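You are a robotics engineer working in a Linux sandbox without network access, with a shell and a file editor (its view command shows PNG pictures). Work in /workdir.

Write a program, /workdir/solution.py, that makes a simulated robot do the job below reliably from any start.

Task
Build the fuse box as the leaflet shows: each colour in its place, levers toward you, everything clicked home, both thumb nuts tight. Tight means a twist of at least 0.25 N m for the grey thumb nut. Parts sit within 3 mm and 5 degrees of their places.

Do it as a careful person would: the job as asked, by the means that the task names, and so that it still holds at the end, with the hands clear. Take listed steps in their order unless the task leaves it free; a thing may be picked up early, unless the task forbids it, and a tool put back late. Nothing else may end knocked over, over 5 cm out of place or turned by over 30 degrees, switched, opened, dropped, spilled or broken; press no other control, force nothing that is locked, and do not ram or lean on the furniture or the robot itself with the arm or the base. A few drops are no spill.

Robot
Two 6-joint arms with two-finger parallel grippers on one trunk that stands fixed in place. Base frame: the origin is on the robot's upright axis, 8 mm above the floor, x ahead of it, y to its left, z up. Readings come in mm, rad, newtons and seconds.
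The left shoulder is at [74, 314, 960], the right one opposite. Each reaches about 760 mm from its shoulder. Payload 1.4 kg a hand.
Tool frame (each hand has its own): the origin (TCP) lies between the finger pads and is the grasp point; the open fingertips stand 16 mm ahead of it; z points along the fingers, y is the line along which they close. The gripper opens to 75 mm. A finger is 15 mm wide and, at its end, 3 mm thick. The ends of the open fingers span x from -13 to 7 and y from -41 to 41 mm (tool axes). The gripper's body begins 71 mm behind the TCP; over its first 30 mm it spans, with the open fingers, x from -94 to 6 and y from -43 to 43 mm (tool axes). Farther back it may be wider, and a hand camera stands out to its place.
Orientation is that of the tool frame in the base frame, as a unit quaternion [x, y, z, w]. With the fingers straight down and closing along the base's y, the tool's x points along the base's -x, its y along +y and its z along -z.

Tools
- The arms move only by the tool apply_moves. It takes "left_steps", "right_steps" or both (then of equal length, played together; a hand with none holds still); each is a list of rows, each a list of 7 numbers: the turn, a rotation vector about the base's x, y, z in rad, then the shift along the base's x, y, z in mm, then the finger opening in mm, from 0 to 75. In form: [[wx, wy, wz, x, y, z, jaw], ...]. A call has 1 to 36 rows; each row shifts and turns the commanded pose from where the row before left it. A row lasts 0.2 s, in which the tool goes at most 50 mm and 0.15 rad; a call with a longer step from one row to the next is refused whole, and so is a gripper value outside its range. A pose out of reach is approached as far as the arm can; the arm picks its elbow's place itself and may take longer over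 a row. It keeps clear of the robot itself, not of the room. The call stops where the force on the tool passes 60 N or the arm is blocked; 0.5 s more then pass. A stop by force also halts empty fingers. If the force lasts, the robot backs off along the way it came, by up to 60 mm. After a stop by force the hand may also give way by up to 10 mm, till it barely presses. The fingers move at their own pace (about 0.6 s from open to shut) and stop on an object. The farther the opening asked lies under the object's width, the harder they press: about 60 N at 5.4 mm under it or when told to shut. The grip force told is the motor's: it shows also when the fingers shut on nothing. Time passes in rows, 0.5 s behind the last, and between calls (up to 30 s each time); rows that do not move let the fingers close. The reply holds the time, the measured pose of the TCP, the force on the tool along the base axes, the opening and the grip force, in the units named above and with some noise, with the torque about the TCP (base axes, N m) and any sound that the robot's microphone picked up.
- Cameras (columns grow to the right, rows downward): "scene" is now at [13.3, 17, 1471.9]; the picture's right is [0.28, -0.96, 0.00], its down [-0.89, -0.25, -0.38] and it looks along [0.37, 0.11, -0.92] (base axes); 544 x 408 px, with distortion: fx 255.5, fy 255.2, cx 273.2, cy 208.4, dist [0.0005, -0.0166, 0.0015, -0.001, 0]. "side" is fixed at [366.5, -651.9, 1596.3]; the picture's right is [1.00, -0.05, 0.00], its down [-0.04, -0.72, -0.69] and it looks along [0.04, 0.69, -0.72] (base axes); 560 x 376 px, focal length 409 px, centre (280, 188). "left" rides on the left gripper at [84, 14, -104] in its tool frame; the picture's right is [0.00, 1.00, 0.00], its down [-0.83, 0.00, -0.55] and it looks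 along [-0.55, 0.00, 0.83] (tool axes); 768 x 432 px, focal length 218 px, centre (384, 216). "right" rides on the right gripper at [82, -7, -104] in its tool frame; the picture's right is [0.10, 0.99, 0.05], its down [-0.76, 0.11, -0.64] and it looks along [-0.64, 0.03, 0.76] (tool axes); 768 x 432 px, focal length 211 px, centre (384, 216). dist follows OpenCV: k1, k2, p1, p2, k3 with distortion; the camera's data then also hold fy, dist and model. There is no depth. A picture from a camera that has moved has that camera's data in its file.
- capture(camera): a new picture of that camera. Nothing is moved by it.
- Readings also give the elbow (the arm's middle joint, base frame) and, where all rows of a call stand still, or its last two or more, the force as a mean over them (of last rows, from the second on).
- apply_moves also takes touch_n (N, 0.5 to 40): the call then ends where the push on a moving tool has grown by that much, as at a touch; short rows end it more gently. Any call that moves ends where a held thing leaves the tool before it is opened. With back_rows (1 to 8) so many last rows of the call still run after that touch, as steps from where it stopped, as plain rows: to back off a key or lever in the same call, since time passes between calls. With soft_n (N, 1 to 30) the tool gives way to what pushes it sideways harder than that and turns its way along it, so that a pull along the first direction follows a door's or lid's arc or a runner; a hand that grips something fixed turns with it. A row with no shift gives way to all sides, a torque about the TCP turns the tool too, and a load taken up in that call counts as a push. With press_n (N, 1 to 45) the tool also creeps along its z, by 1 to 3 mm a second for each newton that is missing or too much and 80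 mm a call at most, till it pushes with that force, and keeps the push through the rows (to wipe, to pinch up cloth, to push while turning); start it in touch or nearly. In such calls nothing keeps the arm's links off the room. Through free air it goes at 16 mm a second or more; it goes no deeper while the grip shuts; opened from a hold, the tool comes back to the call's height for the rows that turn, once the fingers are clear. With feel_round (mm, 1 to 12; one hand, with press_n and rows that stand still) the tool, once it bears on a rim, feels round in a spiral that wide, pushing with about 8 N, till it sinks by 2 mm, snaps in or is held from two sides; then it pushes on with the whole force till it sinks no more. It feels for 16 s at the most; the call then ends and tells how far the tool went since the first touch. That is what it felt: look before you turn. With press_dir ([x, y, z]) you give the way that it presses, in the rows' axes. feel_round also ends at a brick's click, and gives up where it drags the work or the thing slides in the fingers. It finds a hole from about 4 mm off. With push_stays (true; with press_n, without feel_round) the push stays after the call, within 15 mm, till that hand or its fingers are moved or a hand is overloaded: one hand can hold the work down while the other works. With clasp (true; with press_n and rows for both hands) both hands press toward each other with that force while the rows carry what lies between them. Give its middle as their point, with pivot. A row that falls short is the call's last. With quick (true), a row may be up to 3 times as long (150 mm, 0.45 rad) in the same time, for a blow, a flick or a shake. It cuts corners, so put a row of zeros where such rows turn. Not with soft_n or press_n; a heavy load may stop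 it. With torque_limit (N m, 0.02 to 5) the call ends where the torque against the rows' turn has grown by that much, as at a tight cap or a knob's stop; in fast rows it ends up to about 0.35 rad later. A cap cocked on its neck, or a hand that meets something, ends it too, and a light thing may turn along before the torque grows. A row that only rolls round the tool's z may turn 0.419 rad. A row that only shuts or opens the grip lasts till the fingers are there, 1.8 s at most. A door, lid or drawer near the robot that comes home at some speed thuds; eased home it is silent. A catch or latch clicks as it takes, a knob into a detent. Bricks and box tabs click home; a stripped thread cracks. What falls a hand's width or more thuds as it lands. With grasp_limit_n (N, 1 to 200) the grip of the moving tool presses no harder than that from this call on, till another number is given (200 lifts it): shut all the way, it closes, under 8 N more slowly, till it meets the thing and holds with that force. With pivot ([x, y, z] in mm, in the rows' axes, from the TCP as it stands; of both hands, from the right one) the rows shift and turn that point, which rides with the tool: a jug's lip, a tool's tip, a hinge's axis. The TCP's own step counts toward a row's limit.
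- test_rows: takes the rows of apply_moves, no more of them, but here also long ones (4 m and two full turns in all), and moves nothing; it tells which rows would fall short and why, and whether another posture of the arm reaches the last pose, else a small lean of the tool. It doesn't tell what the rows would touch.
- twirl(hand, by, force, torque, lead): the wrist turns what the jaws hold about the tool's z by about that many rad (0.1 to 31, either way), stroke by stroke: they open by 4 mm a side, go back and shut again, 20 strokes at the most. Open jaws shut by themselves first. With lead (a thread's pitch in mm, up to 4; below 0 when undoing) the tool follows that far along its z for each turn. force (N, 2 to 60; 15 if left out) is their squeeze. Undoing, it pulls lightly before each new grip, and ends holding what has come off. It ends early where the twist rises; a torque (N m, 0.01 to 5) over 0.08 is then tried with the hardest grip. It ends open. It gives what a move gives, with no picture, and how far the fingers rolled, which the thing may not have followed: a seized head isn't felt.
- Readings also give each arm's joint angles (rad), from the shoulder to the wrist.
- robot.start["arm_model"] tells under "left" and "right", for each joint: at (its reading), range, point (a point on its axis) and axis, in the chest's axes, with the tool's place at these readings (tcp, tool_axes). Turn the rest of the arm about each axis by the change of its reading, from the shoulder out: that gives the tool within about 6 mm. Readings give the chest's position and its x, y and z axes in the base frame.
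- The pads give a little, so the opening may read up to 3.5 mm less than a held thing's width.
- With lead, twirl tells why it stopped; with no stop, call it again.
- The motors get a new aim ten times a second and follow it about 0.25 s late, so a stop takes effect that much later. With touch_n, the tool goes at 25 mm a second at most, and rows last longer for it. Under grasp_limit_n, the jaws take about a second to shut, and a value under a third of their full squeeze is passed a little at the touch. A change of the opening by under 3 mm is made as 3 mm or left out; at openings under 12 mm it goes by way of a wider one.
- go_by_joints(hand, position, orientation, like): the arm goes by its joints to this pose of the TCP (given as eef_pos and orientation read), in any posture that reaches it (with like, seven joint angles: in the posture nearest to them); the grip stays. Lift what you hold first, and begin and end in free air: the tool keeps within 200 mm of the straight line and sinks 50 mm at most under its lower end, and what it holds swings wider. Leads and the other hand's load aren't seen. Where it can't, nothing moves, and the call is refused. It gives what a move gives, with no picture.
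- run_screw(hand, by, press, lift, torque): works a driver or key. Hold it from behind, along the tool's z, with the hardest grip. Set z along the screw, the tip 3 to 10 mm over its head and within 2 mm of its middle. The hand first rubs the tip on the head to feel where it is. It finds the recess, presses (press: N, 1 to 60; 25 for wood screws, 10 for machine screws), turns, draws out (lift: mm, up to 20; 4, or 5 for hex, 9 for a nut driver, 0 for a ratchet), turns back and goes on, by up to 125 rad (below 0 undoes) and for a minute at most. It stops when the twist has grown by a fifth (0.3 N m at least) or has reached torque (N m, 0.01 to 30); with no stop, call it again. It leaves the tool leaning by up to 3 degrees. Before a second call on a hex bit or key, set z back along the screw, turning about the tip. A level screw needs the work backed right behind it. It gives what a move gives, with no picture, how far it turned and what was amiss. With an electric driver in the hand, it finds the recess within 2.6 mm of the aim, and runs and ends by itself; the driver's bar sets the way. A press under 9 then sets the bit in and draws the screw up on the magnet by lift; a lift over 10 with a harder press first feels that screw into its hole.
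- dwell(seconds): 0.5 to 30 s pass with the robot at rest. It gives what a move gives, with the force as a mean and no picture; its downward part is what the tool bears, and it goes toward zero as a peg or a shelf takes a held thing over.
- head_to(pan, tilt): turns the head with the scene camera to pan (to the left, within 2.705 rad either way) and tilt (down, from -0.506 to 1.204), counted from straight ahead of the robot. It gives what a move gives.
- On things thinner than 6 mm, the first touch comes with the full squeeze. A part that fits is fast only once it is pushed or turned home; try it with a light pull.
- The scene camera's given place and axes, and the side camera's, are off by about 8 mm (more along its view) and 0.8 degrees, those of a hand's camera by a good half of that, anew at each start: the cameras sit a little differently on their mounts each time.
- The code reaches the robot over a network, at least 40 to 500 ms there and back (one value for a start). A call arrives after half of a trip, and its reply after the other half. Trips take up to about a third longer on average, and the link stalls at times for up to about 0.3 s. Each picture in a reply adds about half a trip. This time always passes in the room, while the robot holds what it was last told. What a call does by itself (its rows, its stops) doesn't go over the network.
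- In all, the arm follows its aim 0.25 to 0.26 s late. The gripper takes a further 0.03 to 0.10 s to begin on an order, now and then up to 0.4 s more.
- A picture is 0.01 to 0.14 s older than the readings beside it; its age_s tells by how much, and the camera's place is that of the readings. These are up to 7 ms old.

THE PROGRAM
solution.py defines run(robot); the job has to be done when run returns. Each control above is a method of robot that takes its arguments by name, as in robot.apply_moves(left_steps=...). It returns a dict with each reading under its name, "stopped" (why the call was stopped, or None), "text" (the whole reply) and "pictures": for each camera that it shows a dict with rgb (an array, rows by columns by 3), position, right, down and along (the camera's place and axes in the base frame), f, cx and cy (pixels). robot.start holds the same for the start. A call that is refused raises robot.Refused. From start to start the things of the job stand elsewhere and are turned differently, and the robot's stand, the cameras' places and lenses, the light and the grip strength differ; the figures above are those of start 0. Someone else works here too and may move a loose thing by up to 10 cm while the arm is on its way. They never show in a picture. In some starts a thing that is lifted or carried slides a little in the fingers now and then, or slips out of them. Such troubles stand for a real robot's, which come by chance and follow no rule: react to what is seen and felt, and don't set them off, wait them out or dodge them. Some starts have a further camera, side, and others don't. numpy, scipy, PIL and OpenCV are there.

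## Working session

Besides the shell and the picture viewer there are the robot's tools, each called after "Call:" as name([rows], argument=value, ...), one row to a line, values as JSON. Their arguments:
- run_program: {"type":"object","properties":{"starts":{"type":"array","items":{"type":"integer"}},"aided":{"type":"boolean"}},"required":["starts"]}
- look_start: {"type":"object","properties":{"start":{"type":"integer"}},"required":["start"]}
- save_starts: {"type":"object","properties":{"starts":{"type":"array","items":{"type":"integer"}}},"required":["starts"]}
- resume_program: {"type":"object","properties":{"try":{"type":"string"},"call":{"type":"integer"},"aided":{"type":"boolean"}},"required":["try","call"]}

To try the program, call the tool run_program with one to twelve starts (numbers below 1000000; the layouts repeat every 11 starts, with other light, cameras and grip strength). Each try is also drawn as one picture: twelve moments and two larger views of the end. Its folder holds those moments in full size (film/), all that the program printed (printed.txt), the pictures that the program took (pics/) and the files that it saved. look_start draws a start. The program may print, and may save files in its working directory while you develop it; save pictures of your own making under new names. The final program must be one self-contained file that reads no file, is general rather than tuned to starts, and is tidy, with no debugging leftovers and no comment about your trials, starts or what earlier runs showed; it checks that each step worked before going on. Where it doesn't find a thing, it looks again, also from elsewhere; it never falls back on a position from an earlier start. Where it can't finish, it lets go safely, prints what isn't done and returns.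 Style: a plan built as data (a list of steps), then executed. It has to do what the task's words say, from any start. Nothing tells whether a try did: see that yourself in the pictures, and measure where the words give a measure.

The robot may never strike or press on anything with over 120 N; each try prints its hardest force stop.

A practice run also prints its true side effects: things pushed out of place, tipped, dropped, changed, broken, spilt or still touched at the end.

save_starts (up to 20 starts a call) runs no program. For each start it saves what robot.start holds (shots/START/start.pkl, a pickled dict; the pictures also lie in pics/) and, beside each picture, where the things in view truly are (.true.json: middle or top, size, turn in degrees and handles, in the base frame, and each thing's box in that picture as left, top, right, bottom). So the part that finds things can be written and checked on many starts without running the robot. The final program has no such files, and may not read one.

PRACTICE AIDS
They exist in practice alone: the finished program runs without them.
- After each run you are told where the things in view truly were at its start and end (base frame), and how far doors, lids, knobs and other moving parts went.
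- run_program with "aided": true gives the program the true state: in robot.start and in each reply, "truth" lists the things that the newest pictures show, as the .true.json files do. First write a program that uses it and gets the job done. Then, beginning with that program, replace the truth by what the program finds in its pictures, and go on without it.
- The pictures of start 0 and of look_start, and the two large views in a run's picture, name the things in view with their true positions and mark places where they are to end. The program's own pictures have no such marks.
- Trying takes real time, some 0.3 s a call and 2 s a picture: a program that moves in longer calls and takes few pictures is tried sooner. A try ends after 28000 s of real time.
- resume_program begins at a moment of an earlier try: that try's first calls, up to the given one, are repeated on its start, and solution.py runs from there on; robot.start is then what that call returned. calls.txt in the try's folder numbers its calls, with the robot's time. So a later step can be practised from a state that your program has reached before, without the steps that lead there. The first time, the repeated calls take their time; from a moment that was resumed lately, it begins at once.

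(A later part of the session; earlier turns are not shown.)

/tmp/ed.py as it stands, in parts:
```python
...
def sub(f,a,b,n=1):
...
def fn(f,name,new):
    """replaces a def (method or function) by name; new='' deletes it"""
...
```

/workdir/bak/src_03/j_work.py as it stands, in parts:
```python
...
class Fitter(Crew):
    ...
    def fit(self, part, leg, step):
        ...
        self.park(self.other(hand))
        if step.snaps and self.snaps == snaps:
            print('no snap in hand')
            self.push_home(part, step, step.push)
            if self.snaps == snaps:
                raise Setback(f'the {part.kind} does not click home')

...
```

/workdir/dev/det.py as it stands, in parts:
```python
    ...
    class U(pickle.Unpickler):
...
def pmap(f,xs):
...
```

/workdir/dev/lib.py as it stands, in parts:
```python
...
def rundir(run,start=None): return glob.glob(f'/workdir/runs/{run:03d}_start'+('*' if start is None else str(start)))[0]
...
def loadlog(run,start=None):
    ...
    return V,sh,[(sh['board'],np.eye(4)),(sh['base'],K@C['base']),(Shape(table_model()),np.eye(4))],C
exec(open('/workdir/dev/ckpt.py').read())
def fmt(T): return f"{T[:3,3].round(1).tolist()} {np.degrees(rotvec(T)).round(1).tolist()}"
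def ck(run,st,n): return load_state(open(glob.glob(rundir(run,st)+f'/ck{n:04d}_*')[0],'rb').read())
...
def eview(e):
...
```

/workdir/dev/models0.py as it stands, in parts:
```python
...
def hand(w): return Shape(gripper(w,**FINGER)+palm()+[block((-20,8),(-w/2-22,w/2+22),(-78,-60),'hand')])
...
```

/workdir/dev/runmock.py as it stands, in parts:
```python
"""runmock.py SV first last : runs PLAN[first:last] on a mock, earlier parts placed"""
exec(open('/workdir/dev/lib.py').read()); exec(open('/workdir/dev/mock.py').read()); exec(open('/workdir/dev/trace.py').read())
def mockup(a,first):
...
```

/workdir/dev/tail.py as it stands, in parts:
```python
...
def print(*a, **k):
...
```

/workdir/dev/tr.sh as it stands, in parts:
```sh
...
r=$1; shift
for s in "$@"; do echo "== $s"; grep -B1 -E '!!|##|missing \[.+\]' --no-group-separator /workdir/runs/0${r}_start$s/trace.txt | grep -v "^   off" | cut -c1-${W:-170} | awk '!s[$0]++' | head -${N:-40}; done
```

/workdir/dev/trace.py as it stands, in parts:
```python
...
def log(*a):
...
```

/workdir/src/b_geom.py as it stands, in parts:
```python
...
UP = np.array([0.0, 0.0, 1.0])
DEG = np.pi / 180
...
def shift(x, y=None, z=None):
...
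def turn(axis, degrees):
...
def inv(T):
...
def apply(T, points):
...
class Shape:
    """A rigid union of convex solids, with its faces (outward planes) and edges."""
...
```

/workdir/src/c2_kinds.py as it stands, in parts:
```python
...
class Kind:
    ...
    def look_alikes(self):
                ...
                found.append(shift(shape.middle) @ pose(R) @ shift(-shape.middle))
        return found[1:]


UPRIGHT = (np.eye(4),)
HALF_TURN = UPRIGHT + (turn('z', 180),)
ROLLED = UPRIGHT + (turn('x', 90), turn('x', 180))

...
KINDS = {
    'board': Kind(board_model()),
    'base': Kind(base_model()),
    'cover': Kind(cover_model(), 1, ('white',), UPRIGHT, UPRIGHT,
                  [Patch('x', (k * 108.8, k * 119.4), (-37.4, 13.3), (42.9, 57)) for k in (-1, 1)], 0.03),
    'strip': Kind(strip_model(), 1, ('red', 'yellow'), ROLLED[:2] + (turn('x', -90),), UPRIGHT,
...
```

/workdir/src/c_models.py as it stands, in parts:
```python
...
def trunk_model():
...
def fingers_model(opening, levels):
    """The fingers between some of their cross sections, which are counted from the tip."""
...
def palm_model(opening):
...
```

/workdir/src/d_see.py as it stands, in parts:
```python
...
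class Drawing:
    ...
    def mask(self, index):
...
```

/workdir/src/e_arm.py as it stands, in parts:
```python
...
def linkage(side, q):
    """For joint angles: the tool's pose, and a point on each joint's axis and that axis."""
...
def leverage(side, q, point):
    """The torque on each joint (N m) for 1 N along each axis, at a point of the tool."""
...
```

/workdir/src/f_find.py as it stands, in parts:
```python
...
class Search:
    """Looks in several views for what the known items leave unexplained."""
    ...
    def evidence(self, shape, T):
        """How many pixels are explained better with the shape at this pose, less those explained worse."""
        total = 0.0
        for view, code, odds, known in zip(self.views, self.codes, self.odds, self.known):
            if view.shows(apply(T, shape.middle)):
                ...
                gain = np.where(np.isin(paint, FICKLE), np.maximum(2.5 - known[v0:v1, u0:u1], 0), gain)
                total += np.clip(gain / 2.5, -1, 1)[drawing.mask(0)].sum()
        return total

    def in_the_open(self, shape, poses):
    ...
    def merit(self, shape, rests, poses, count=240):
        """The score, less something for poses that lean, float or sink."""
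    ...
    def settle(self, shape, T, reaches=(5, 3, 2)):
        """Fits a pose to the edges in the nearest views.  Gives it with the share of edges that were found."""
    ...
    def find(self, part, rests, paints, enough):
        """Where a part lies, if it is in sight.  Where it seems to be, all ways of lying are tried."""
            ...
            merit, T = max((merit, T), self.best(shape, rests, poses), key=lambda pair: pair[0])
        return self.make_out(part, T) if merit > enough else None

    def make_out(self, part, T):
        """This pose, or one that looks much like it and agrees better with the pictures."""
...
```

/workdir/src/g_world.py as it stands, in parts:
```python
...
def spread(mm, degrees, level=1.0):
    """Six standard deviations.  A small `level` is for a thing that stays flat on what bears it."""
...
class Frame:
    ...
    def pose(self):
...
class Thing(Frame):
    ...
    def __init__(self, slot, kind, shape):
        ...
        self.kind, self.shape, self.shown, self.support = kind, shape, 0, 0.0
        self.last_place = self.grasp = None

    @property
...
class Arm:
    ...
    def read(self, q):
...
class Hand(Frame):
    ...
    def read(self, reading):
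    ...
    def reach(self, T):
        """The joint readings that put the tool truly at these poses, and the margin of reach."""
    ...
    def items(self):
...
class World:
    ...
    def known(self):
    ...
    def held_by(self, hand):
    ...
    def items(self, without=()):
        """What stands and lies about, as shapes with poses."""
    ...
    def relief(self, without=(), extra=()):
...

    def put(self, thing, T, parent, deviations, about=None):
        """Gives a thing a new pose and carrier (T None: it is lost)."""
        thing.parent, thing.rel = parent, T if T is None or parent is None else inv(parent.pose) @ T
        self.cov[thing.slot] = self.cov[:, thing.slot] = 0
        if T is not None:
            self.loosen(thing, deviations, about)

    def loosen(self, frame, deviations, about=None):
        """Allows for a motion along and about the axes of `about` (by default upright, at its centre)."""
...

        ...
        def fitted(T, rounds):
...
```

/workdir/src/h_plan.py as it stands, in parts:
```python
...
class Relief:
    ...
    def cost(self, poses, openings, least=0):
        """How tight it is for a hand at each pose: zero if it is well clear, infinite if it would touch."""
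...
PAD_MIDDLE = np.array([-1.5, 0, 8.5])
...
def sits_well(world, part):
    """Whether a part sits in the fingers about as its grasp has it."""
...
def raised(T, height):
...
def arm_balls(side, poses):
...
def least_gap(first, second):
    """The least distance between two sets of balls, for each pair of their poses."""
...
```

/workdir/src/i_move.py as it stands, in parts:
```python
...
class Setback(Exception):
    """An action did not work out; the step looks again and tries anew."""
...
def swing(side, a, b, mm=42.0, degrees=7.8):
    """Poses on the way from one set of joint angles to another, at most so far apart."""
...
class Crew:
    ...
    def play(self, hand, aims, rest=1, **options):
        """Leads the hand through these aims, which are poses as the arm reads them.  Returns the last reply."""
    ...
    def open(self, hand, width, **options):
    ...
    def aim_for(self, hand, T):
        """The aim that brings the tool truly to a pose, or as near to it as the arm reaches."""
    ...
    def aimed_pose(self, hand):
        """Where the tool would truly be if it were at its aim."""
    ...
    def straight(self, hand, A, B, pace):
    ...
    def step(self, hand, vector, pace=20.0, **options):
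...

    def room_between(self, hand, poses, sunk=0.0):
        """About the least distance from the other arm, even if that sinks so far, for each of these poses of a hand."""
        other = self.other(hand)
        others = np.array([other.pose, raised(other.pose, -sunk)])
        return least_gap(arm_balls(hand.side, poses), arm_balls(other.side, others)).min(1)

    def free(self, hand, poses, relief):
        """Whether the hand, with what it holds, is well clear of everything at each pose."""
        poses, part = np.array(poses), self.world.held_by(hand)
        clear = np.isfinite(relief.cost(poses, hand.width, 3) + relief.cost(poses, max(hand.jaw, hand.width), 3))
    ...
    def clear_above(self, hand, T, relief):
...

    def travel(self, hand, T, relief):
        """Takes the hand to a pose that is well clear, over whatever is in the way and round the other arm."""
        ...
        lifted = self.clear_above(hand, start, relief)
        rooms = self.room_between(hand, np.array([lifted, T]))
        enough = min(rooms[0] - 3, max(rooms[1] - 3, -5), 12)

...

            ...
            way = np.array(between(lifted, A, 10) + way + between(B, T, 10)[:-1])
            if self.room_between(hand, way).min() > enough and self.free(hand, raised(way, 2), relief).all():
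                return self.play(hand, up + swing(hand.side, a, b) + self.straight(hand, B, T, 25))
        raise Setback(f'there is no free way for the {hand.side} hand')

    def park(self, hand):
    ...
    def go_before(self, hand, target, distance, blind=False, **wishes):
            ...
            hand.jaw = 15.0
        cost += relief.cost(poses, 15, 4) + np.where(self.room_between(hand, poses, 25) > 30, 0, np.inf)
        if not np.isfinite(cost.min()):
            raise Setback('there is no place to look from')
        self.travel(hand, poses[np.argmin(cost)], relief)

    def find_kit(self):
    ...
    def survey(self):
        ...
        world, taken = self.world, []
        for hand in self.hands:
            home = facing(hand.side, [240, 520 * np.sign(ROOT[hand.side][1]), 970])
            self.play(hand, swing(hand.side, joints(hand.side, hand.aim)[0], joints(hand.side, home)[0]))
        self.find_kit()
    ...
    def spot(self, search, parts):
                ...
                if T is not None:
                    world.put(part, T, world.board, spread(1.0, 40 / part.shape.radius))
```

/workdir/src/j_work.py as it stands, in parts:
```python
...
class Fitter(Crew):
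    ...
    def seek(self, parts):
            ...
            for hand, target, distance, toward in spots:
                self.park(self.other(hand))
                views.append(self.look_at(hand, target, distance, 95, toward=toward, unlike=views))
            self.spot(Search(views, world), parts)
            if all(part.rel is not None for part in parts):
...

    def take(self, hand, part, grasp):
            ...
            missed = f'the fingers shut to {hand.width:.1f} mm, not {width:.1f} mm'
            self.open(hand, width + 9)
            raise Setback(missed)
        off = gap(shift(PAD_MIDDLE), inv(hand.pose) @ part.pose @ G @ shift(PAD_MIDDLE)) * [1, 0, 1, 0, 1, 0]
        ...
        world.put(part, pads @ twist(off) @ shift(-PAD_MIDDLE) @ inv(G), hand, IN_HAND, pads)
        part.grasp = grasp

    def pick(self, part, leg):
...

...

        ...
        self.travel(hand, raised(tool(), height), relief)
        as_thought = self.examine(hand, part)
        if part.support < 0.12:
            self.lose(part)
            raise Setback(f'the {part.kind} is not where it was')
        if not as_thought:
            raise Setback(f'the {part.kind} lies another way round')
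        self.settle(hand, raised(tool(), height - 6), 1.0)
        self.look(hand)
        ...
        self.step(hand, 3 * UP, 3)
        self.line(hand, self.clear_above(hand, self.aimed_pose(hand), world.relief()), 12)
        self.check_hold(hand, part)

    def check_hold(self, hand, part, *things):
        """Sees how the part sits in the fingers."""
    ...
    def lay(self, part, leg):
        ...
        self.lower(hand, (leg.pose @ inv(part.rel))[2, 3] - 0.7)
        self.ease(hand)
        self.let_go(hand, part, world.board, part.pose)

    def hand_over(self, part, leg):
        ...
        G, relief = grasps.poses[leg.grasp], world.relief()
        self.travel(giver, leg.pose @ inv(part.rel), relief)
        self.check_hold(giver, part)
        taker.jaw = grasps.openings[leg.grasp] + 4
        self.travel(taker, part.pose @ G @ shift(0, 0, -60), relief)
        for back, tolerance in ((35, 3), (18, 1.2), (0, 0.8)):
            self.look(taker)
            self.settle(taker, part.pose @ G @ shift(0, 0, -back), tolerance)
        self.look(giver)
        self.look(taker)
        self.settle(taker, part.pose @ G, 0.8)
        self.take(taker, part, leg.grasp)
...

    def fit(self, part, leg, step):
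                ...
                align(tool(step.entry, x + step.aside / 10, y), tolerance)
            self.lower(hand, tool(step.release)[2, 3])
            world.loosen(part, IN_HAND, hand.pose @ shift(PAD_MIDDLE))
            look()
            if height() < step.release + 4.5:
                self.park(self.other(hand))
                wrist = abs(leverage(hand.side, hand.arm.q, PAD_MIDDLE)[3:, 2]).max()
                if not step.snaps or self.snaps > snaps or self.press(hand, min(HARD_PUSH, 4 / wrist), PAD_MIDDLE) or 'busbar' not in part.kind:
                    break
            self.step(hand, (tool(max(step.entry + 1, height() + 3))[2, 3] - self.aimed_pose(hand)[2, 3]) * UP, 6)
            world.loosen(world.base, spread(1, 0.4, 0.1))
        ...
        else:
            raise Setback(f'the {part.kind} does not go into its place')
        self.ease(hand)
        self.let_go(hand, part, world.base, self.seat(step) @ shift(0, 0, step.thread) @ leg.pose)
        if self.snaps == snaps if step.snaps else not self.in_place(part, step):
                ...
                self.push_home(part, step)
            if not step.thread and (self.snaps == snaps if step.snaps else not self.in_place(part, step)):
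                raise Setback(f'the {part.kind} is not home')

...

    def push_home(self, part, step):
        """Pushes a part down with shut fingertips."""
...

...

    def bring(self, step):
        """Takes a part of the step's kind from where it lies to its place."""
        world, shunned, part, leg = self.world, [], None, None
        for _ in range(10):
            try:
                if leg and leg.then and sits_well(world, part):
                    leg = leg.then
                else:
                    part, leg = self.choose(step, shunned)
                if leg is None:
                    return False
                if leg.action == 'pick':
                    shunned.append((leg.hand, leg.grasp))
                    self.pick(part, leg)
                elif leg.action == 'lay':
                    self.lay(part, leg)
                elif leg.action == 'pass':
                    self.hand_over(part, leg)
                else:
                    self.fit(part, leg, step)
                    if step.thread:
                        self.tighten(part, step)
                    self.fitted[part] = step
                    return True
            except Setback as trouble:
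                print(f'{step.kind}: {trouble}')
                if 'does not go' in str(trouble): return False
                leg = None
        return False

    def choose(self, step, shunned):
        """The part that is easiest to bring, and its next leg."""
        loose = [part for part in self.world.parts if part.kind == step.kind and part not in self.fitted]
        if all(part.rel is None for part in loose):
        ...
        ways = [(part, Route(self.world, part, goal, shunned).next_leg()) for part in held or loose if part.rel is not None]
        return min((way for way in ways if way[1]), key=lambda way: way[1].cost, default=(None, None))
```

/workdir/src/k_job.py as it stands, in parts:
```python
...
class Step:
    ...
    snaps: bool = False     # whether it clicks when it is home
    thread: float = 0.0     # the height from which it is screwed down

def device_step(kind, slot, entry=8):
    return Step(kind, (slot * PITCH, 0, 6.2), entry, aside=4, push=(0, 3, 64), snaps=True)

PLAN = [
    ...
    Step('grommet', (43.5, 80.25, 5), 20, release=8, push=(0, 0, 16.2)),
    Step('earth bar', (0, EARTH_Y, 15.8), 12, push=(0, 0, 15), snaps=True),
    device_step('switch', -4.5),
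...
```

View /workdir/v/a.png

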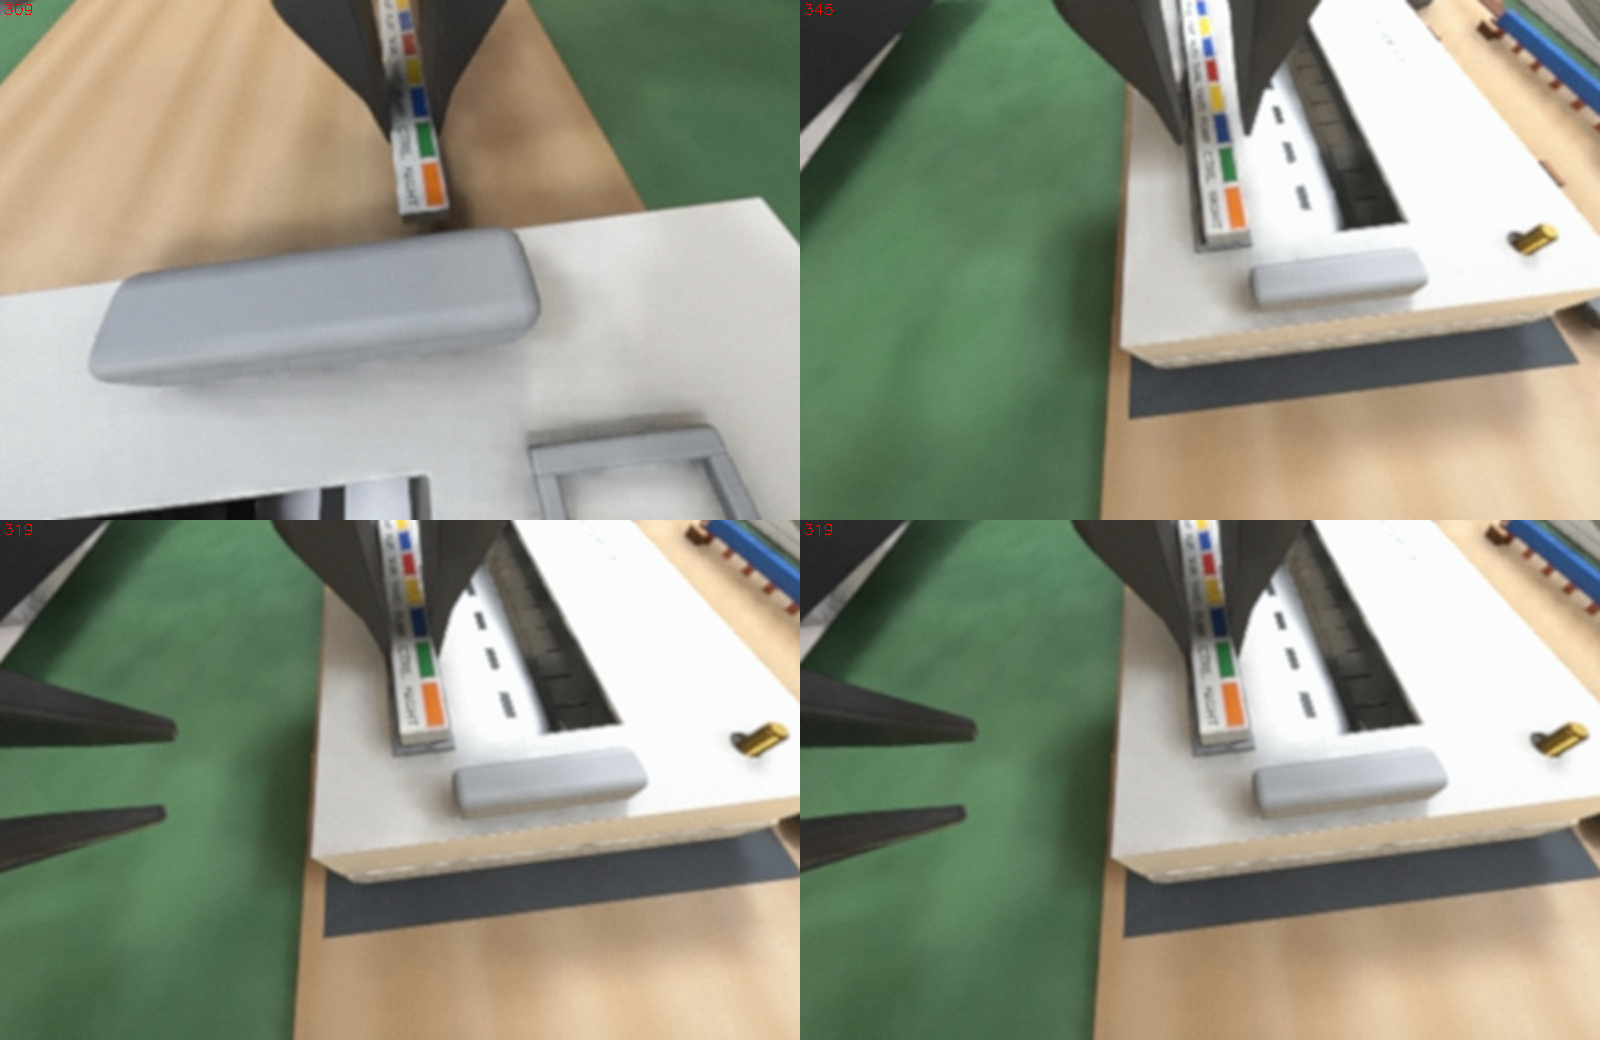

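```bash
cd /workdir && cat dev/det.py dev/ckpt.py dev/ed.py | cut -c1-220
```

```text
TN={'cover':'fuse box cover','red':'twenty','blue':'sixteen','yellow':'ten amp','green':'two amp','orange':'night','switch':'residual','blue busbar':'blue comb','brown busbar':'brown comb','earth bar':'green earth','grom
def sv(a):
    D=load_state(open(f'/workdir/dev/sv/{a}.bin','rb').read()) if 0 else None
    class U(pickle.Unpickler):
        def persistent_load(s,i): return globals().get(i)
    D=U(io.BytesIO(zlib.decompress(open(f'/workdir/dev/sv/{a}.bin','rb').read()))).load(); W=D['world']
    for t in W.things: t.shape=Shape(KINDS[t.kind].solids,W.scale)
    for v in D['views']:
        v.rgb=v.rgb.astype(np.float32); v.palette=np.array([v.palette[i] if n in GROUND else c for i,(n,c) in enumerate(PAINTS.items())],np.float32)
    F=Fitter.__new__(Fitter); F.world=W; F.hands=list(W.hands.values()); F.fitted={}; F.snaps=0
    return F,D['views'],D['truth'] or truth(int(a.split('_')[1]))
def svs(): return sorted((os.path.basename(f)[:-4] for f in glob.glob('/workdir/dev/sv/*_*.bin')),key=lambda a:tuple(map(int,a.split('_')))[::-1])
def judge(part,tr):
    if part.rel is None: return 'MISSING'
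    d=sorted([(np.linalg.norm((q['centre']-part.centre)[:2]),q['tilt']) for q in tr if q['name'].startswith(TN[part.kind])]+[(999,0)])[0]
    tilt=np.degrees(np.arccos(np.clip(part.pose[2,2],-1,1)))
    if part.kind=='grommet' and tilt>135: tilt=180-tilt
    return f'd{d[0]:.0f} tilt{tilt:.0f}/{d[1]:.0f}' if 15<d[0]<999 or abs(tilt-d[1])>10 else ''
def detect(a):
    F,V,tr=sv(a); t=time.time(); F.spot(Search(V,F.world),F.world.parts); tr=aligned(F,tr)
    print(a,f'{time.time()-t:.0f}s',[(p.kind,judge(p,tr)) for p in F.world.parts if judge(p,tr)],flush=True)
    open(f'/workdir/dev/sv/{a}.ck','wb').write(dump_state(F))
def pmap(f,xs):
    import multiprocessing as mp
    ps=[mp.get_context('fork').Process(target=lambda k:[f(x) for x in xs[k::2]],args=(k,)) for k in (0,1)]
    [p.start() for p in ps]; [p.join() for p in ps]
def closeups(F,V,part,T=None,n=3,size=200,model=True):
    W=F.world; T=part.pose if T is None else T; c=apply(T,part.shape.middle); U=[]; ims=[]
    for v in V:
        if v.shows(c):
            lo,hi=v.window([(part.shape,T)],6); m=(lo+hi)//2; r=min(max(hi-lo)//2,214); m=np.clip(m,r,v.size-r)
            d=Drawing(v,[(part.shape,T)]+W.items([part])+v.own,(m-r,m+r)); U.append((-d.mask(0).sum(),len(U),v,d))
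    for _,_,v,d in sorted(U)[:n]:
        h,w=d.rgb.shape[:2]; x,y=d.low
        ims+=[cv2.resize(np.clip(a,0,255).astype(np.uint8)[::-1,::-1],(size,size),interpolation=cv2.INTER_CUBIC) for a in (v.rgb[y:y+h,x:x+w]*1.15,d.rgb*1.15)[:1+model]]
    return ims
def svck(a):
    F,V,tr=sv(a); return load_state(open(f'/workdir/dev/sv/{a}.ck','rb').read()),V,tr
def aligned(F,tr):
    d=[min((q['centre']-p.centre for q in tr if q['name'].startswith(TN[p.kind])),key=np.linalg.norm) for p in F.world.parts if p.rel is not None and TN[p.kind]!='xx']
    return [dict(q,centre=q['centre']-np.median(d,axis=0)) for q in tr]
def redetect(a,kinds):
    F,V,tr=svck(a); tr=aligned(F,tr); P=[p for p in F.world.parts if p.kind in kinds]; t=time.time()
    for p in P: p.rel=None
    F.spot(Search(V,F.world),P); print(a,f'{time.time()-t:.0f}s',[(p.kind,judge(p,tr)) for p in F.world.parts if judge(p,tr)],flush=True)
def alike(a,kinds):
    F,V,tr=svck(a); W=F.world; tr=aligned(F,tr); S=Search(V,W); out=[]
    for p in W.parts:
        if p.kind not in kinds or p.rel is None: continue
        S.explain(W.items([p])); K=KINDS[p.kind]; r=[]
        for A in [np.eye(4)]+K.look_alikes:
            T=p.pose@A
            if max(T[2,:3]@R[2,:3]*k for R in K.rests for k in (1,)for tw in K.twins for R in [R@tw])<.8: continue
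            T=raised(T,apply(p.pose,p.shape.corners)[:,2].min()-apply(T,p.shape.corners)[:,2].min())
            T,u=S.settle(p.shape,T); r.append(f"{np.degrees(np.arccos(T[2,2])):.0f}:{S.merit(p.shape,K.rests,T[None])[0]:.2f}/{u:.2f}/{S.evidence(p.shape,T):.0f}")
        out.append(f"{p.kind[:9]} {judge(p,tr)} "+' '.join(r))
    print(a,' | '.join(out).replace('0.','.'),flush=True)
def detect(a):
    F,V,tr=sv(a); t=time.time(); S=Search(V,F.world); F.spot(S,F.world.parts); tr=aligned(F,tr); t=time.time()-t; low=[]
    for p in F.world.parts:
        if p.rel is not None:
            S.explain(F.world.items([p])); T,u=S.settle(p.shape,p.pose,(2,)); m=S.merit(p.shape,KINDS[p.kind].rests,T[None])[0]
            if m+2*u<.65: low.append(f'{p.kind} {m:.2f}/{u:.2f}')
    print(a,f'{t:.0f}s',[(p.kind,judge(p,tr)) for p in F.world.parts if judge(p,tr)],low,flush=True)
    open(f'/workdir/dev/sv/{a}.ck','wb').write(dump_state(F))

import pickle, io, zlib, base64, traceback
class _P(pickle.Pickler):
    def persistent_id(s, o):
        if isinstance(o, type) and globals().get(o.__name__) is o and o is not Rotation: return o.__name__
        if type(o).__name__ in ('Rec', 'Mock'): return 'ROBOT'
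def dump_state(F):
    b = io.BytesIO(); _P(b).dump(F); return zlib.compress(b.getvalue(), 1)
def load_state(data, robot=None):
    class U(pickle.Unpickler):
        def persistent_load(s, i): return robot if i == 'ROBOT' else globals()[i]
    F = U(io.BytesIO(zlib.decompress(data))).load()
    for t in F.world.things: t.shape = Shape(KINDS[t.kind].solids, F.world.scale)
    return F
import re
def sub(f,a,b,n=1):
    p=f'/workdir/src/{f}.py' if '/' not in f else f; s=open(p).read(); assert s.count(a)>=1,(f,a); assert n!=1 or s.count(a)==1,(f,a,s.count(a)); open(p,'w').write(s.replace(a,b))
def fn(f,name,new):
    """replaces a def (method or function) by name; new='' deletes it"""
    p=f'/workdir/src/{f}.py' if '/' not in f else f; L=open(p).read().split('\n')
    i=[k for k,l in enumerate(L) if re.match(r'\s*(def|class) '+name+r'\b',l)]; assert len(i)==1,(name,i); i=i[0]
    ind=len(L[i])-len(L[i].lstrip()); j=i+1
    while j<len(L) and (not L[j].strip() or len(L[j])-len(L[j].lstrip())>ind): j+=1
    if new:
        while not L[j-1].strip(): j-=1
    open(p,'w').write('\n'.join(L[:i]+(new.strip('\n').split('\n') if new else [])+L[j:]))
```

```bash
cd /workdir && cat > /tmp/e.py <<'EOF'
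exec(open('/workdir/dev/ed.py').read())
sub('f_find','''        """How many pixels are explained better with the shape at this pose, less those explained worse."""
        total = 0.0
''','''        """How many pixels the shape covers at this pose, and how many more of them it explains better than worse."""
        gains = [np.zeros(20)]
''')
sub('f_find','''                total += np.clip(gain / 2.5, -1, 1)[drawing.mask(0)].sum()
        return total
''','''                gains.append(np.clip(gain / 2.5, -1, 1)[drawing.mask(0)])
        return sum(map(len, gains)), sum(map(np.sum, gains))
''')
sub('f_find',"        return self.make_out(part, T) if merit > enough else None","        return T if merit > enough else None")
fn('f_find','make_out','''    def rivals(self, part):
        """The poses that look like a part's own, and for each how much better (log) it agrees with the pictures."""
        shape, kind, T = part.shape, KINDS[part.kind], part.pose
        poses = [T] + [T @ A for A in kind.look_alikes]
        if isinstance(part.parent, Hand):
            misfits = [abs(np.ptp(apply(inv(part.parent.pose) @ U, shape.corners)[:, 1]) - part.parent.width) for U in poses]
            possible = np.array(misfits) < misfits[0] + 1.5
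        else:
            ups = np.array([(rest @ twin)[2, :3] for rest in kind.rests for twin in kind.twins])
            possible = [U is T or (ups @ U[2, :3]).max() > 0.8 for U in poses]
            poses = [shift((apply(T, shape.corners).min(0) - apply(U, shape.corners).min(0)) * UP) @ U for U in poses]
        area, evidence, support = np.zeros((3, len(poses)))
        for k in np.flatnonzero(possible):
            poses[k], support[k] = self.settle(shape, poses[k])
            area[k], evidence[k] = self.evidence(shape, poses[k])
        evidence += max(0.3 * area.max() - evidence[possible].max(), 0)
        worth = np.log(np.maximum(evidence, 1) * (support + 0.3))
        return poses[1:], np.where(possible, np.clip(worth - worth[0], -1, 3), -1)[1:]

    def has_moved(self, part):
        """Where a part is if it is plainly not where it was taken to be, else None."""
        shape, kind = part.shape, KINDS[part.kind]
        T, support = self.settle(shape, part.pose)
        T = self.find(part, kind.rests, kind.paints, max(self.merit(shape, kind.rests, T[None])[0] + 2 * support + 0.25, 0.6))
        if T is not None and cdist(apply(T, shape.corners), apply(part.pose, shape.corners)).min(1).max() > 7:
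            return apply(T, shape.middle)
''')
EOF
python3 /tmp/e.py; cat > /tmp/t3.py <<'EOF'
exec(open('/workdir/dev/lib.py').read())
import re
def test(a):
    run,st=a; L=loadlog(run,st); out=[]
    for line in open(rundir(run,st)+'/trace.txt'):
        m=re.match(r'\[(\d+)\] ([a-z ]+) (pick|fit|lay|hand_over) c',line)
        if not m: continue
        n,kind,act=int(m[1]),m[2],m[3]
        if kind in ('red','blue','yellow') and n%3: continue
        try: F=ck(run,st,n-1)
        except Exception: continue
        W=F.world; E=[e for e in L if 'things' in e and (e['n']>=n if act=='pick' else e['n']<n)]
        if not E: continue
        e=E[0 if act=='pick' else -1]; v=eview(e); h=W.hands[e['kw']['camera']]
        for t,(k,T,*_) in zip(W.known(),e['things']):
            if not isinstance(t.parent,Hand): t.rel=T if t.parent is None else inv(t.parent.pose)@T
        v.own=[(Shape(fingers_model(w,range(3))+palm_model(w)),T) for T,w in e['hands'].values()]
        p=min((p for p in W.known() if p.kind==kind),key=lambda p:np.linalg.norm(p.centre-e['hands'][h.side][0][:3,3]))
        S=Search([v],W,[p]); t=time.time(); odds=S.rivals(p)[1]
        mv=S.has_moved(p) if act=='pick' else None
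        T,u=S.settle(p.shape,p.pose); 
        out.append(f"{e['n']}{kind[:5]}{'H' if act!='pick' else ''} {odds.max():.2f}"+(f" m{S.merit(p.shape,KINDS[kind].rests,T[None])[0]:.2f}/{u:.2f}" if act=='pick' else '')+(f' MOVED {(mv-p.centre).round()}' if mv is not None else ''))
    print(a,' | '.join(out).replace('0.','.'),flush=True)
pmap(test,[(17,0),(17,1),(17,3),(17,6),(17,8),(15,3)])
EOF
time python3 /tmp/t3.py
```

```text
(17, 1) 43gromm -1.00 m.20/.50 | 55grommH -1.00 | 96gromm -.55 m.24/.30 | 107grommH -1.00 | 119gromm -.78 m.20/.46 | 130grommH -1.00 | 149grommH -1.00 | 172earth -1.00 m-.50/.05 MOVED [-32. -47.  -5.] | 184earth -1.00 m-.02/.28 | 193earthH -1.00 | 219cover -.64 m.05/.61 | 230coverH -.53 | 242cover -.28 m.26/.49 | 251coverH -.34 | 297strip -.48 m.23/.48 | 309stripH -.91 | 365strip -1.00 m-.16/.64 | 375stripH -1.00 | 423nut -.24 m.40/.53
(17, 0) 43gromm -1.00 m.15/.51 | 54grommH -1.00 | 67gromm -1.00 m.30/.55 | 77grommH -1.00 | 107gromm -1.00 m.22/.54 | 117grommH -1.00 | 129gromm -1.00 m.01/.57 MOVED [ 377. -106.   1.] | 143grommH -1.00 | 168earth -.51 m-.04/.24 | 179earthH -.48 | 196earthH -.43 | 251cover -.69 m.10/.61 | 267coverH -.65 | 281cover -.39 m.35/.51 | 294coverH -.35 | 341strip .09 m-.47/.11 MOVED [ 12. -29.   1.] | 350strip .95 m-.39/.14 MOVED [  9. -23.   3.] | 352strip .00 m.08/.27 | 366stripH -.00 | 383stripH .00 | 432stripH -.00 | 432stripH -.00 | 432stripH -.00 | 432stripH -.00 | 432stripH -.00
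(17, 3) 43gromm -.44 m.32/.42 | 54grommH -1.00 | 79gromm -1.00 m.26/.50 | 89grommH -1.00 | 117earth -.42 m.21/.32 | 128earthH -.54 | 151earthH -.64 | 190cover -.68 m.21/.60 | 201coverH -.72 | 213cover -.35 m.45/.60 | 224coverH -.35 | 253strip -.92 m.55/.67 | 265stripH -1.00
(17, 6) 43gromm -1.00 m.20/.55 | 51grommH -1.00 | 64gromm -.37 m.21/.32 | 73grommH -1.00 | 114gromm -1.00 m.31/.58 | 124grommH -1.00 | 138gromm -.56 m.50/.49 | 146grommH -1.00 | 176earth -1.00 m.35/.29 | 185earthH -1.00 | 217switc -.62 m.43/.42 | 227switcH -1.00 | 238switc -.63 m.26/.38 | 247switcH -.39 | 344blueH -.33 | 395yelloH -.14 | 488redH -.14 | 557yelloH -.07 | 626blue -.88 m-.02/.59 | 681green -.17 m.20/.33 | 690greenH -.11 | 703green -.60 m-.05/.53 | 713greenH -.38 | 759orang -.01 m.42/.53 | 767orangH -.00 | 782orang -.65 m-.03/.55 | 792orangH -.40 | 833blue  -.58 m.26/.34 | 842blue H -.43
(15, 3) 43gromm -.50 m.37/.37 | 52grommH -1.00 | 54grommH .10
(17, 8) 43gromm -1.00 m.34/.64 | 54grommH -1.00 | 79gromm -1.00 m.17/.52 | 88grommH -1.00 | 117earth -.39 m.00/.28 MOVED [ 3. -5.  3.] | 126earthH -.48 | 143earthH -.67 | 171switc -.77 m.44/.55 | 184switcH -1.00 | 218redH -.14 | 256blue -.64 m.34/.45 | 290blueH -1.00 | 290blueH -1.00 | 290blueH -1.00 | 290blueH -1.00 | 290blueH -1.00 | 290blueH -1.00 | 290blueH -1.00 | 290blueH -1.00
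real	0m22.691s
user	0m41.727s
sys	0m0.413s
```

```bash
cd /workdir && cat > /tmp/e.py <<'EOF'
exec(open('/workdir/dev/ed.py').read())
fn('f_find','has_moved','''    def has_moved(self, part):
        """Whether a part is plainly seen near by, but not where it was taken to be."""
        shape, kind = part.shape, KINDS[part.kind]
        T, support = self.settle(shape, part.pose)
        T = self.find(part, kind.rests, kind.paints, max(self.merit(shape, kind.rests, T[None])[0] + 2 * support + 0.3, 0.6))
        return T is not None and 10 < cdist(apply(T, shape.corners), apply(part.pose, shape.corners)).min(1).max() < 150
''')
sub('g_world',"        self.last_place = self.grasp = None\n","        self.last_place = self.grasp = self.grip_width = None\n        self.doubts = np.zeros(1)       # the log odds of each look-alike of its pose\n")
fn('i_move','examine','''    def examine(self, hand, part):
        """Looks at a part from near by, to make sure of where and which way round it is."""
        view = self.look(hand, part)
        view.own = [item for item in view.own if item[0] is not part.shape]
        search = Search([view], self.world, [part])
        if part.shown >= 25:
            if not isinstance(part.parent, Hand) and (part.support < 0.12 or search.has_moved(part)):
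                self.world.lose(part)
                raise Setback(f'the {part.kind} is not where it was')
            if not self.make_out(search, part):
                raise Setback(f'the {part.kind} is another way round')
        return view

    def make_out(self, search, part):
        """Adds what the views tell about which way round a part is.  Tells whether the estimate stands."""
        poses, odds = search.rivals(part)
        part.doubts = np.maximum(part.doubts + odds, -1)
        if part.doubts.max() < 0.02:
            return True
        self.world.put(part, poses[part.doubts.argmax()], part.parent, spread(1.0, 40 / part.shape.radius))
        part.doubts = np.array([-min(part.doubts.max(), 0.15)])
        return False
''')
sub('i_move',"""                    world.put(part, T, world.board, spread(1.0, 40 / part.shape.radius))""","""                    world.put(part, T, world.board, spread(1.0, 40 / part.shape.radius))
                    part.doubts = np.array([kind.unlikeliness(T) - kind.unlikeliness(T @ A) for A in kind.look_alikes])
                    self.make_out(search, part)""")
sub('c2_kinds',"""        return found[1:]
""","""        return found[1:]

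    def unlikeliness(self, T):
        \"\"\"Log odds against a pose: things seldom lie on their heads.\"\"\"
        return 0.5 * (max((T @ twin)[2, 2] for twin in self.twins) < -0.7)
""")
sub('g_world','''    def loosen(self''','''    def lose(self, thing):
        thing.last_place = thing.centre
        thing.parent = thing.rel = None
        self.cov[thing.slot] = self.cov[:, thing.slot] = 0

    def loosen(self''')
fn('g_world','put','''    def put(self, thing, T, parent, deviations, about=None):
        """Gives a thing a new pose and carrier."""
        thing.parent, thing.rel = parent, inv(parent.pose) @ T if parent else T
        self.cov[thing.slot] = self.cov[:, thing.slot] = 0
        self.loosen(thing, deviations, about)
''')
fn('j_work','lose','')
# travel margins
sub('i_move',"    def travel(self, hand, T, relief):","    def travel(self, hand, T, relief, sunk=0.0):")
sub('i_move',"""        rooms = self.room_between(hand, np.array([lifted, T]))
        enough = min(rooms[0] - 3, max(rooms[1] - 3, -5), 12)""","""        rooms = self.room_between(hand, np.array([lifted, T]), sunk)
        enough = min(rooms[0] - 3, max(rooms[1] - 3, -5), 14 + sunk / 2)""")
sub('i_move',"self.room_between(hand, way).min() > enough","self.room_between(hand, way, sunk).min() > enough")
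fn('i_move','room_between','''    def room_between(self, hand, poses, sunk=0.0):
        """For each pose of a hand, about its distance from the other arm, even if that sinks so far.

        The robot keeps its arms apart as it reads them, so that counts as well as where they truly are."""
        other = self.other(hand)
        true = [poses, np.array([other.pose, raised(other.pose, -sunk)])]
        read = [linkage(each.side, each.reach(T)[0])[0] for each, T in zip((hand, other), true)]
        return np.min([least_gap(arm_balls(hand.side, A), arm_balls(other.side, B)) for A, B in (true, read)], axis=(0, 2))
''')
sub('i_move',"""        cost += relief.cost(poses, 15, 4) + np.where(self.room_between(hand, poses, 25) > 30, 0, np.inf)
        if not np.isfinite(cost.min()):
            raise Setback('there is no place to look from')
        self.travel(hand, poses[np.argmin(cost)], relief)
""","""        room = self.room_between(hand, poses, 25)
        cost += relief.cost(poses, 15, 4) + np.where(room > 32, 40 / np.maximum(room, 32), np.inf)
        for k in np.argsort(cost)[:min(40, np.isfinite(cost).sum()):8]:
            aims = self.way_to(hand, poses[k], relief, 25)
            if aims:
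                return self.play(hand, aims)
        raise Setback('there is no place to look from')
""")
sub('i_move','''    def travel(self, hand, T, relief, sunk=0.0):
        """Takes the hand to a pose that is well clear, over whatever is in the way and round the other arm."""
''','''    def way_to(self, hand, T, relief, sunk=0.0):
        """Aims that take the hand to a pose that is well clear, over what is in the way and round the other arm."""
''')
sub('i_move',"""                return self.play(hand, up + swing(hand.side, a, b) + self.straight(hand, B, T, 25))
        raise Setback(f'there is no free way for the {hand.side} hand')
""","""                return up + swing(hand.side, a, b) + self.straight(hand, B, T, 25)

    def travel(self, hand, T, relief):
        aims = self.way_to(hand, T, relief)
        if not aims:
            raise Setback(f'there is no free way for the {hand.side} hand')
        self.play(hand, aims)
""")
sub('j_work',"""            self.open(hand, width + 9)
            raise Setback(missed)""","""            self.open(hand, max(width, hand.width) + 9)
            if not isinstance(part.parent, Hand):
                world.lose(part)
            raise Setback(missed)""")
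sub('j_work',"        part.grasp = grasp\n","        part.grasp, part.grip_width = grasp, hand.width\n")
sub('j_work',"""        as_thought = self.examine(hand, part)
        if part.support < 0.12:
            self.lose(part)
            raise Setback(f'the {part.kind} is not where it was')
        if not as_thought:
            raise Setback(f'the {part.kind} lies another way round')
""","""        views = [self.examine(hand, part)]
        for side in (1, -1):
            if part.doubts.max() > -0.3:
                self.go_before(hand, part.centre, 170, toward=side * part.pose[:3, 2] * [1, 1, 0] + 0.7 * UP, unlike=views)
                views.append(self.examine(hand, part))
        if len(views) > 1:
            hand.jaw = grasps.openings[leg.grasp]
            self.travel(hand, raised(tool(), height), relief)
            self.look(hand)
""")
sub('j_work',"""        self.line(hand, self.clear_above(hand, self.aimed_pose(hand), world.relief()), 12)
        self.check_hold(hand, part)
""","""        self.line(hand, self.clear_above(hand, self.aimed_pose(hand), world.relief()), 12)
        self.check_grip(hand)
        self.examine(hand, part)
""")
fn('j_work','check_hold','''    def check_grip(self, hand):
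        part = self.world.held_by(hand)
        if part and hand.width < min(0.8 + part.grip_width / 4, part.grip_width - 0.8):
            self.world.lose(part)
            raise Setback(f'the {part.kind} has slipped out')

    def check_hold(self, hand, part, *things):
        """Sees how the part sits in the fingers."""
        self.check_grip(hand)
        self.world.loosen(part, IN_HAND * 0.5, hand.pose @ shift(PAD_MIDDLE))
        self.look(hand, part, *things)
''')
sub('j_work',"""        self.travel(giver, leg.pose @ inv(part.rel), relief)
""","""        self.park(taker)
        self.travel(giver, leg.pose @ inv(part.rel), relief)
""")
sub('j_work',"""        for back, tolerance in ((35, 3), (18, 1.2), (0, 0.8)):
            self.look(taker)
            self.settle(taker, part.pose @ G @ shift(0, 0, -back), tolerance)
        self.look(giver)
        self.look(taker)
""","""        self.examine(taker, part)
        for back, tolerance in ((35, 3), (18, 1.2), (0, 0.8)):
            self.settle(taker, part.pose @ G @ shift(0, 0, -back), tolerance)
            self.look(taker)
        self.look(giver)
""")
sub('j_work',"""            self.lower(hand, tool(step.release)[2, 3])
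""","""            self.lower(hand, tool(step.release)[2, 3])
            if height() > step.release + step.proud:
                self.rub(hand, part)
                self.lower(hand, tool(step.release)[2, 3])
""")
sub('j_work',"""                wrist = abs(leverage(hand.side, hand.arm.q, PAD_MIDDLE)[3:, 2]).max()
                if not step.snaps or self.snaps > snaps or self.press(hand, min(HARD_PUSH, 4 / wrist), PAD_MIDDLE) or 'busbar' not in part.kind:
                    break
""","""                break
""")
sub('j_work',"""        self.ease(hand)
        self.let_go(hand, part, world.base,""","""        if step.snaps and self.snaps == snaps:
            wrist = abs(leverage(hand.side, hand.arm.q, PAD_MIDDLE)[3:, 2]).max()
            self.press(hand, min(HARD_PUSH, 4 / wrist), PAD_MIDDLE)
        self.ease(hand)
        self.let_go(hand, part, world.base,""")
sub('j_work',"""                self.park(self.other(hand))
                break
""","""                break
""")
sub('j_work',"""does not go into its place')
""","""does not go into its place')
        self.park(self.other(hand))
""")
sub('j_work',"if not step.thread and (self.snaps","if not step.thread and 'busbar' not in step.kind and (self.snaps")
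sub('j_work','''    def push_home(''','''    def rub(self, hand, part):
        """Circles and twists a part that bears lightly on a rim, so that it finds its way in."""
        start, centre = self.aimed_pose(hand), shift(part.centre)
        sizes, angles = np.sin(np.linspace(0, np.pi, 24)), np.arange(24) * 50 * DEG
        moves = [shift(2.8 * size * np.cos(a), 2.8 * size * np.sin(a), 0) @ turn('z', 1.2 * size * np.sin(0.6 * a))
                 for size, a in zip(sizes, angles)]
        self.play(hand, [self.aim_for(hand, centre @ move @ inv(centre) @ start) for move in moves], rest=2)
        self.world.loosen(self.world.base, spread(0.5, 0.2, 0.1))

    def push_home(''')
sub('k_job',"    thread: float","    proud: float = 1.6      # how high it may stand before that push without being caught on a rim\n    thread: float")
sub('k_job',"push=(0, 3, 64), snaps=True)","push=(0, 3, 64), snaps=True, proud=4.5)")
sub('k_job',"push=(0, 0, 15), snaps=True)","push=(0, 0, 15), snaps=True, proud=3.5)")
fn('j_work','bring','''    def bring(self, step):
        """Takes a part of the step's kind from where it lies to its place.  Tells whether that has worked."""
        shunned, part, leg, setbacks = [], None, None, 0
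        for _ in range(30):
            try:
                if leg and leg.then and sits_well(self.world, part):
                    leg = leg.then
                else:
                    part, leg = self.choose(step, shunned)
                if leg.action == 'pick':
                    shunned.append((leg.hand, leg.grasp))
                    self.pick(part, leg)
                elif leg.action == 'lay':
                    self.lay(part, leg)
                elif leg.action == 'pass':
                    self.hand_over(part, leg)
                else:
                    self.fit(part, leg, step)
                    if step.thread:
                        self.tighten(part, step)
                    self.fitted[part] = step
                    return True
            except Setback as trouble:
                print(f'{step.kind}: {trouble}')
                leg, setbacks = None, setbacks + 1
                if setbacks > 3 or 'does not go' in str(trouble):
                    break
        return False
''')
sub('j_work',"""        loose = [part for part in self.world.parts""","""        for hand in self.hands:
            self.check_grip(hand)
        loose = [part for part in self.world.parts""")
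sub('j_work',"""        return min((way for way in ways if way[1]), key=lambda way: way[1].cost, default=(None, None))""","""        if not any(leg for _, leg in ways):
            raise Setback('no way to bring it is found' if ways else 'it is not in sight')
        return min((way for way in ways if way[1]), key=lambda way: way[1].cost)""")
sub('/workdir/dev/ckpt.py',"    return F","""    F.world.trunk = Shape(trunk_model())
    for t in F.world.things:
        if not hasattr(t, 'doubts'): t.doubts = np.array([-.2]); t.grip_width = t.parent.width if isinstance(t.parent, Hand) else None
    F.fitted = {p: min((s for s in PLAN if s.kind == o.kind), key=lambda s: np.linalg.norm(np.subtract(s.place, o.place))) for p, o in F.fitted.items()}
    return F""")
EOF
python3 /tmp/e.py; grep -n "self.lose\|, None, None" src/*.py; (timeout 550 python3 dev/runmock.py 15 19 17_3 17_0 > /tmp/m8.txt 2>&1 & timeout 550 python3 dev/runmock.py 0 6 14_8 15_1 > /tmp/m6.txt 2>&1; wait); grep -v "off \[\|^nut 0\|^final" /tmp/m8.txt /tmp/m6.txt -h| cut -c1-120
```

```text
src/d_see.py:206:        grid = np.arange(-self.reach - 4, self.reach + 4, 0.5)[:, None, None]
src/h_plan.py:15:            u, v = u[:, None, None], v[:, None]
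src/h_plan.py:318:                total = costs + onward[:, None, None]
src/j_work.py:351:        shunned, part, leg, setbacks = [], None, None, 0
[0] cover pick c16.2 r at[111,-28,51] yx z[0.0,-0.5,-0.9] sl0 lean30
[0] cover lay c0.0 [310.0,20.0]
[0] cover pick c4.9 r at[111,-12,48] yx z[0.0,-0.0,-1.0] sl0 lean0
[0] cover fit c0.0
[0] strip pick c2.1 r at[0,0,9] yy z[0.0,0.0,-1.0] sl0 lean1
[0] strip fit c0.0
nut: no way to bring it is found
nut: no way to bring it is found
nut: no way to bring it is found
nut: no way to bring it is found
FAILED nut
nut: no way to bring it is found
nut: no way to bring it is found
nut: no way to bring it is found
nut: no way to bring it is found
FAILED nut
start 17_3 calls 55 pics 30 time 26
[0] cover pick c16.5 r at[-114,-29,53] yx z[0.0,-0.7,-0.7] sl0 lean45
[0] cover lay c0.0 [310.0,0.0]
[0] cover pick c4.6 l at[-114,-12,50] yx z[0.0,-0.0,-1.0] sl0 lean0
[0] cover fit c0.0
[0] strip pick c9.6 r at[0,0,7] yy z[0.0,0.0,-1.0] sl0 lean1
[0] strip lay c0.0 [310.0,0.0]
[0] strip pick c2.0 l at[0,0,10] yy z[0.0,0.0,-1.0] sl0 lean0
[0] strip fit c0.0
[0] nut pick c2.2 l at[0,0,12] yy z[0.5,0.0,-0.9] sl0 lean27
[0] nut fit c0.0
push home [-4.6,0.7,4.0] [-1.0,-0.6,23.7] 0.6152813722785315
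stroke left [540.  367.5] [-2.2,0.0,21.3] [0.0,175.0,0.0]
nut: no way to bring it is found
nut: no way to bring it is found
nut: no way to bring it is found
nut: no way to bring it is found
FAILED nut
start 17_0 calls 125 pics 53 time 32
[0] grommet pick c1.3 l at[0,0,8] yy z[-0.3,0.0,-1.0] sl0 lean15
[0] grommet fit c0.0
[0] grommet pick c1.5 l at[0,0,8] yy z[-0.3,0.0,-1.0] sl0 lean38
[0] grommet fit c0.0
[0] earth bar pick c17.9 r at[-41,0,8] yz z[0.3,1.0,0.0] sl0 lean15
[0] earth bar hand_over c0.0 l at[15,0,7] yy z[0.0,0.0,-1.0] sl0.0 lean41
[0] earth bar fit c0.5
[0] switch pick c3.1 l at[0,0,62] yy z[-0.7,0.0,-0.7] sl0 lean44
[0] switch fit c0.0
[0] red pick c2.2 l at[6,0,57] yy z[-0.3,0.0,-1.0] sl0 lean15
[0] red fit c0.0
[0] blue pick c2.0 l at[6,0,54] yy z[-0.3,0.0,-1.0] sl0 lean15
[0] blue fit c0.0
start 14_8 calls 138 pics 76 time 42
[0] grommet pick c11.6 r at[-13,0,11] yy z[0.5,0.0,-0.9] sl0 lean30
[0] grommet lay c0.0 [310.0,0.0]
[0] grommet pick c1.0 l at[0,0,8] yy z[0.3,0.0,-1.0] sl0 lean15
[0] grommet fit c0.0
grommet: no way to bring it is found
grommet: no way to bring it is found
grommet: no way to bring it is found
grommet: no way to bring it is found
FAILED grommet
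[0] earth bar pick c1.4 l at[0,0,7] yy z[0.0,0.0,-1.0] sl0 lean2
[0] earth bar fit c0.0
switch: no way to bring it is found
switch: no way to bring it is found
switch: no way to bring it is found
switch: no way to bring it is found
FAILED switch
[0] red pick c1.2 l at[0,0,55] yy z[0.0,0.0,-1.0] sl0 lean0
[0] red fit c0.0
[0] blue pick c2.0 l at[6,0,55] yy z[-0.3,0.0,-1.0] sl0 lean15
[0] blue fit c0.0
start 15_1 calls 95 pics 54 time 27
```

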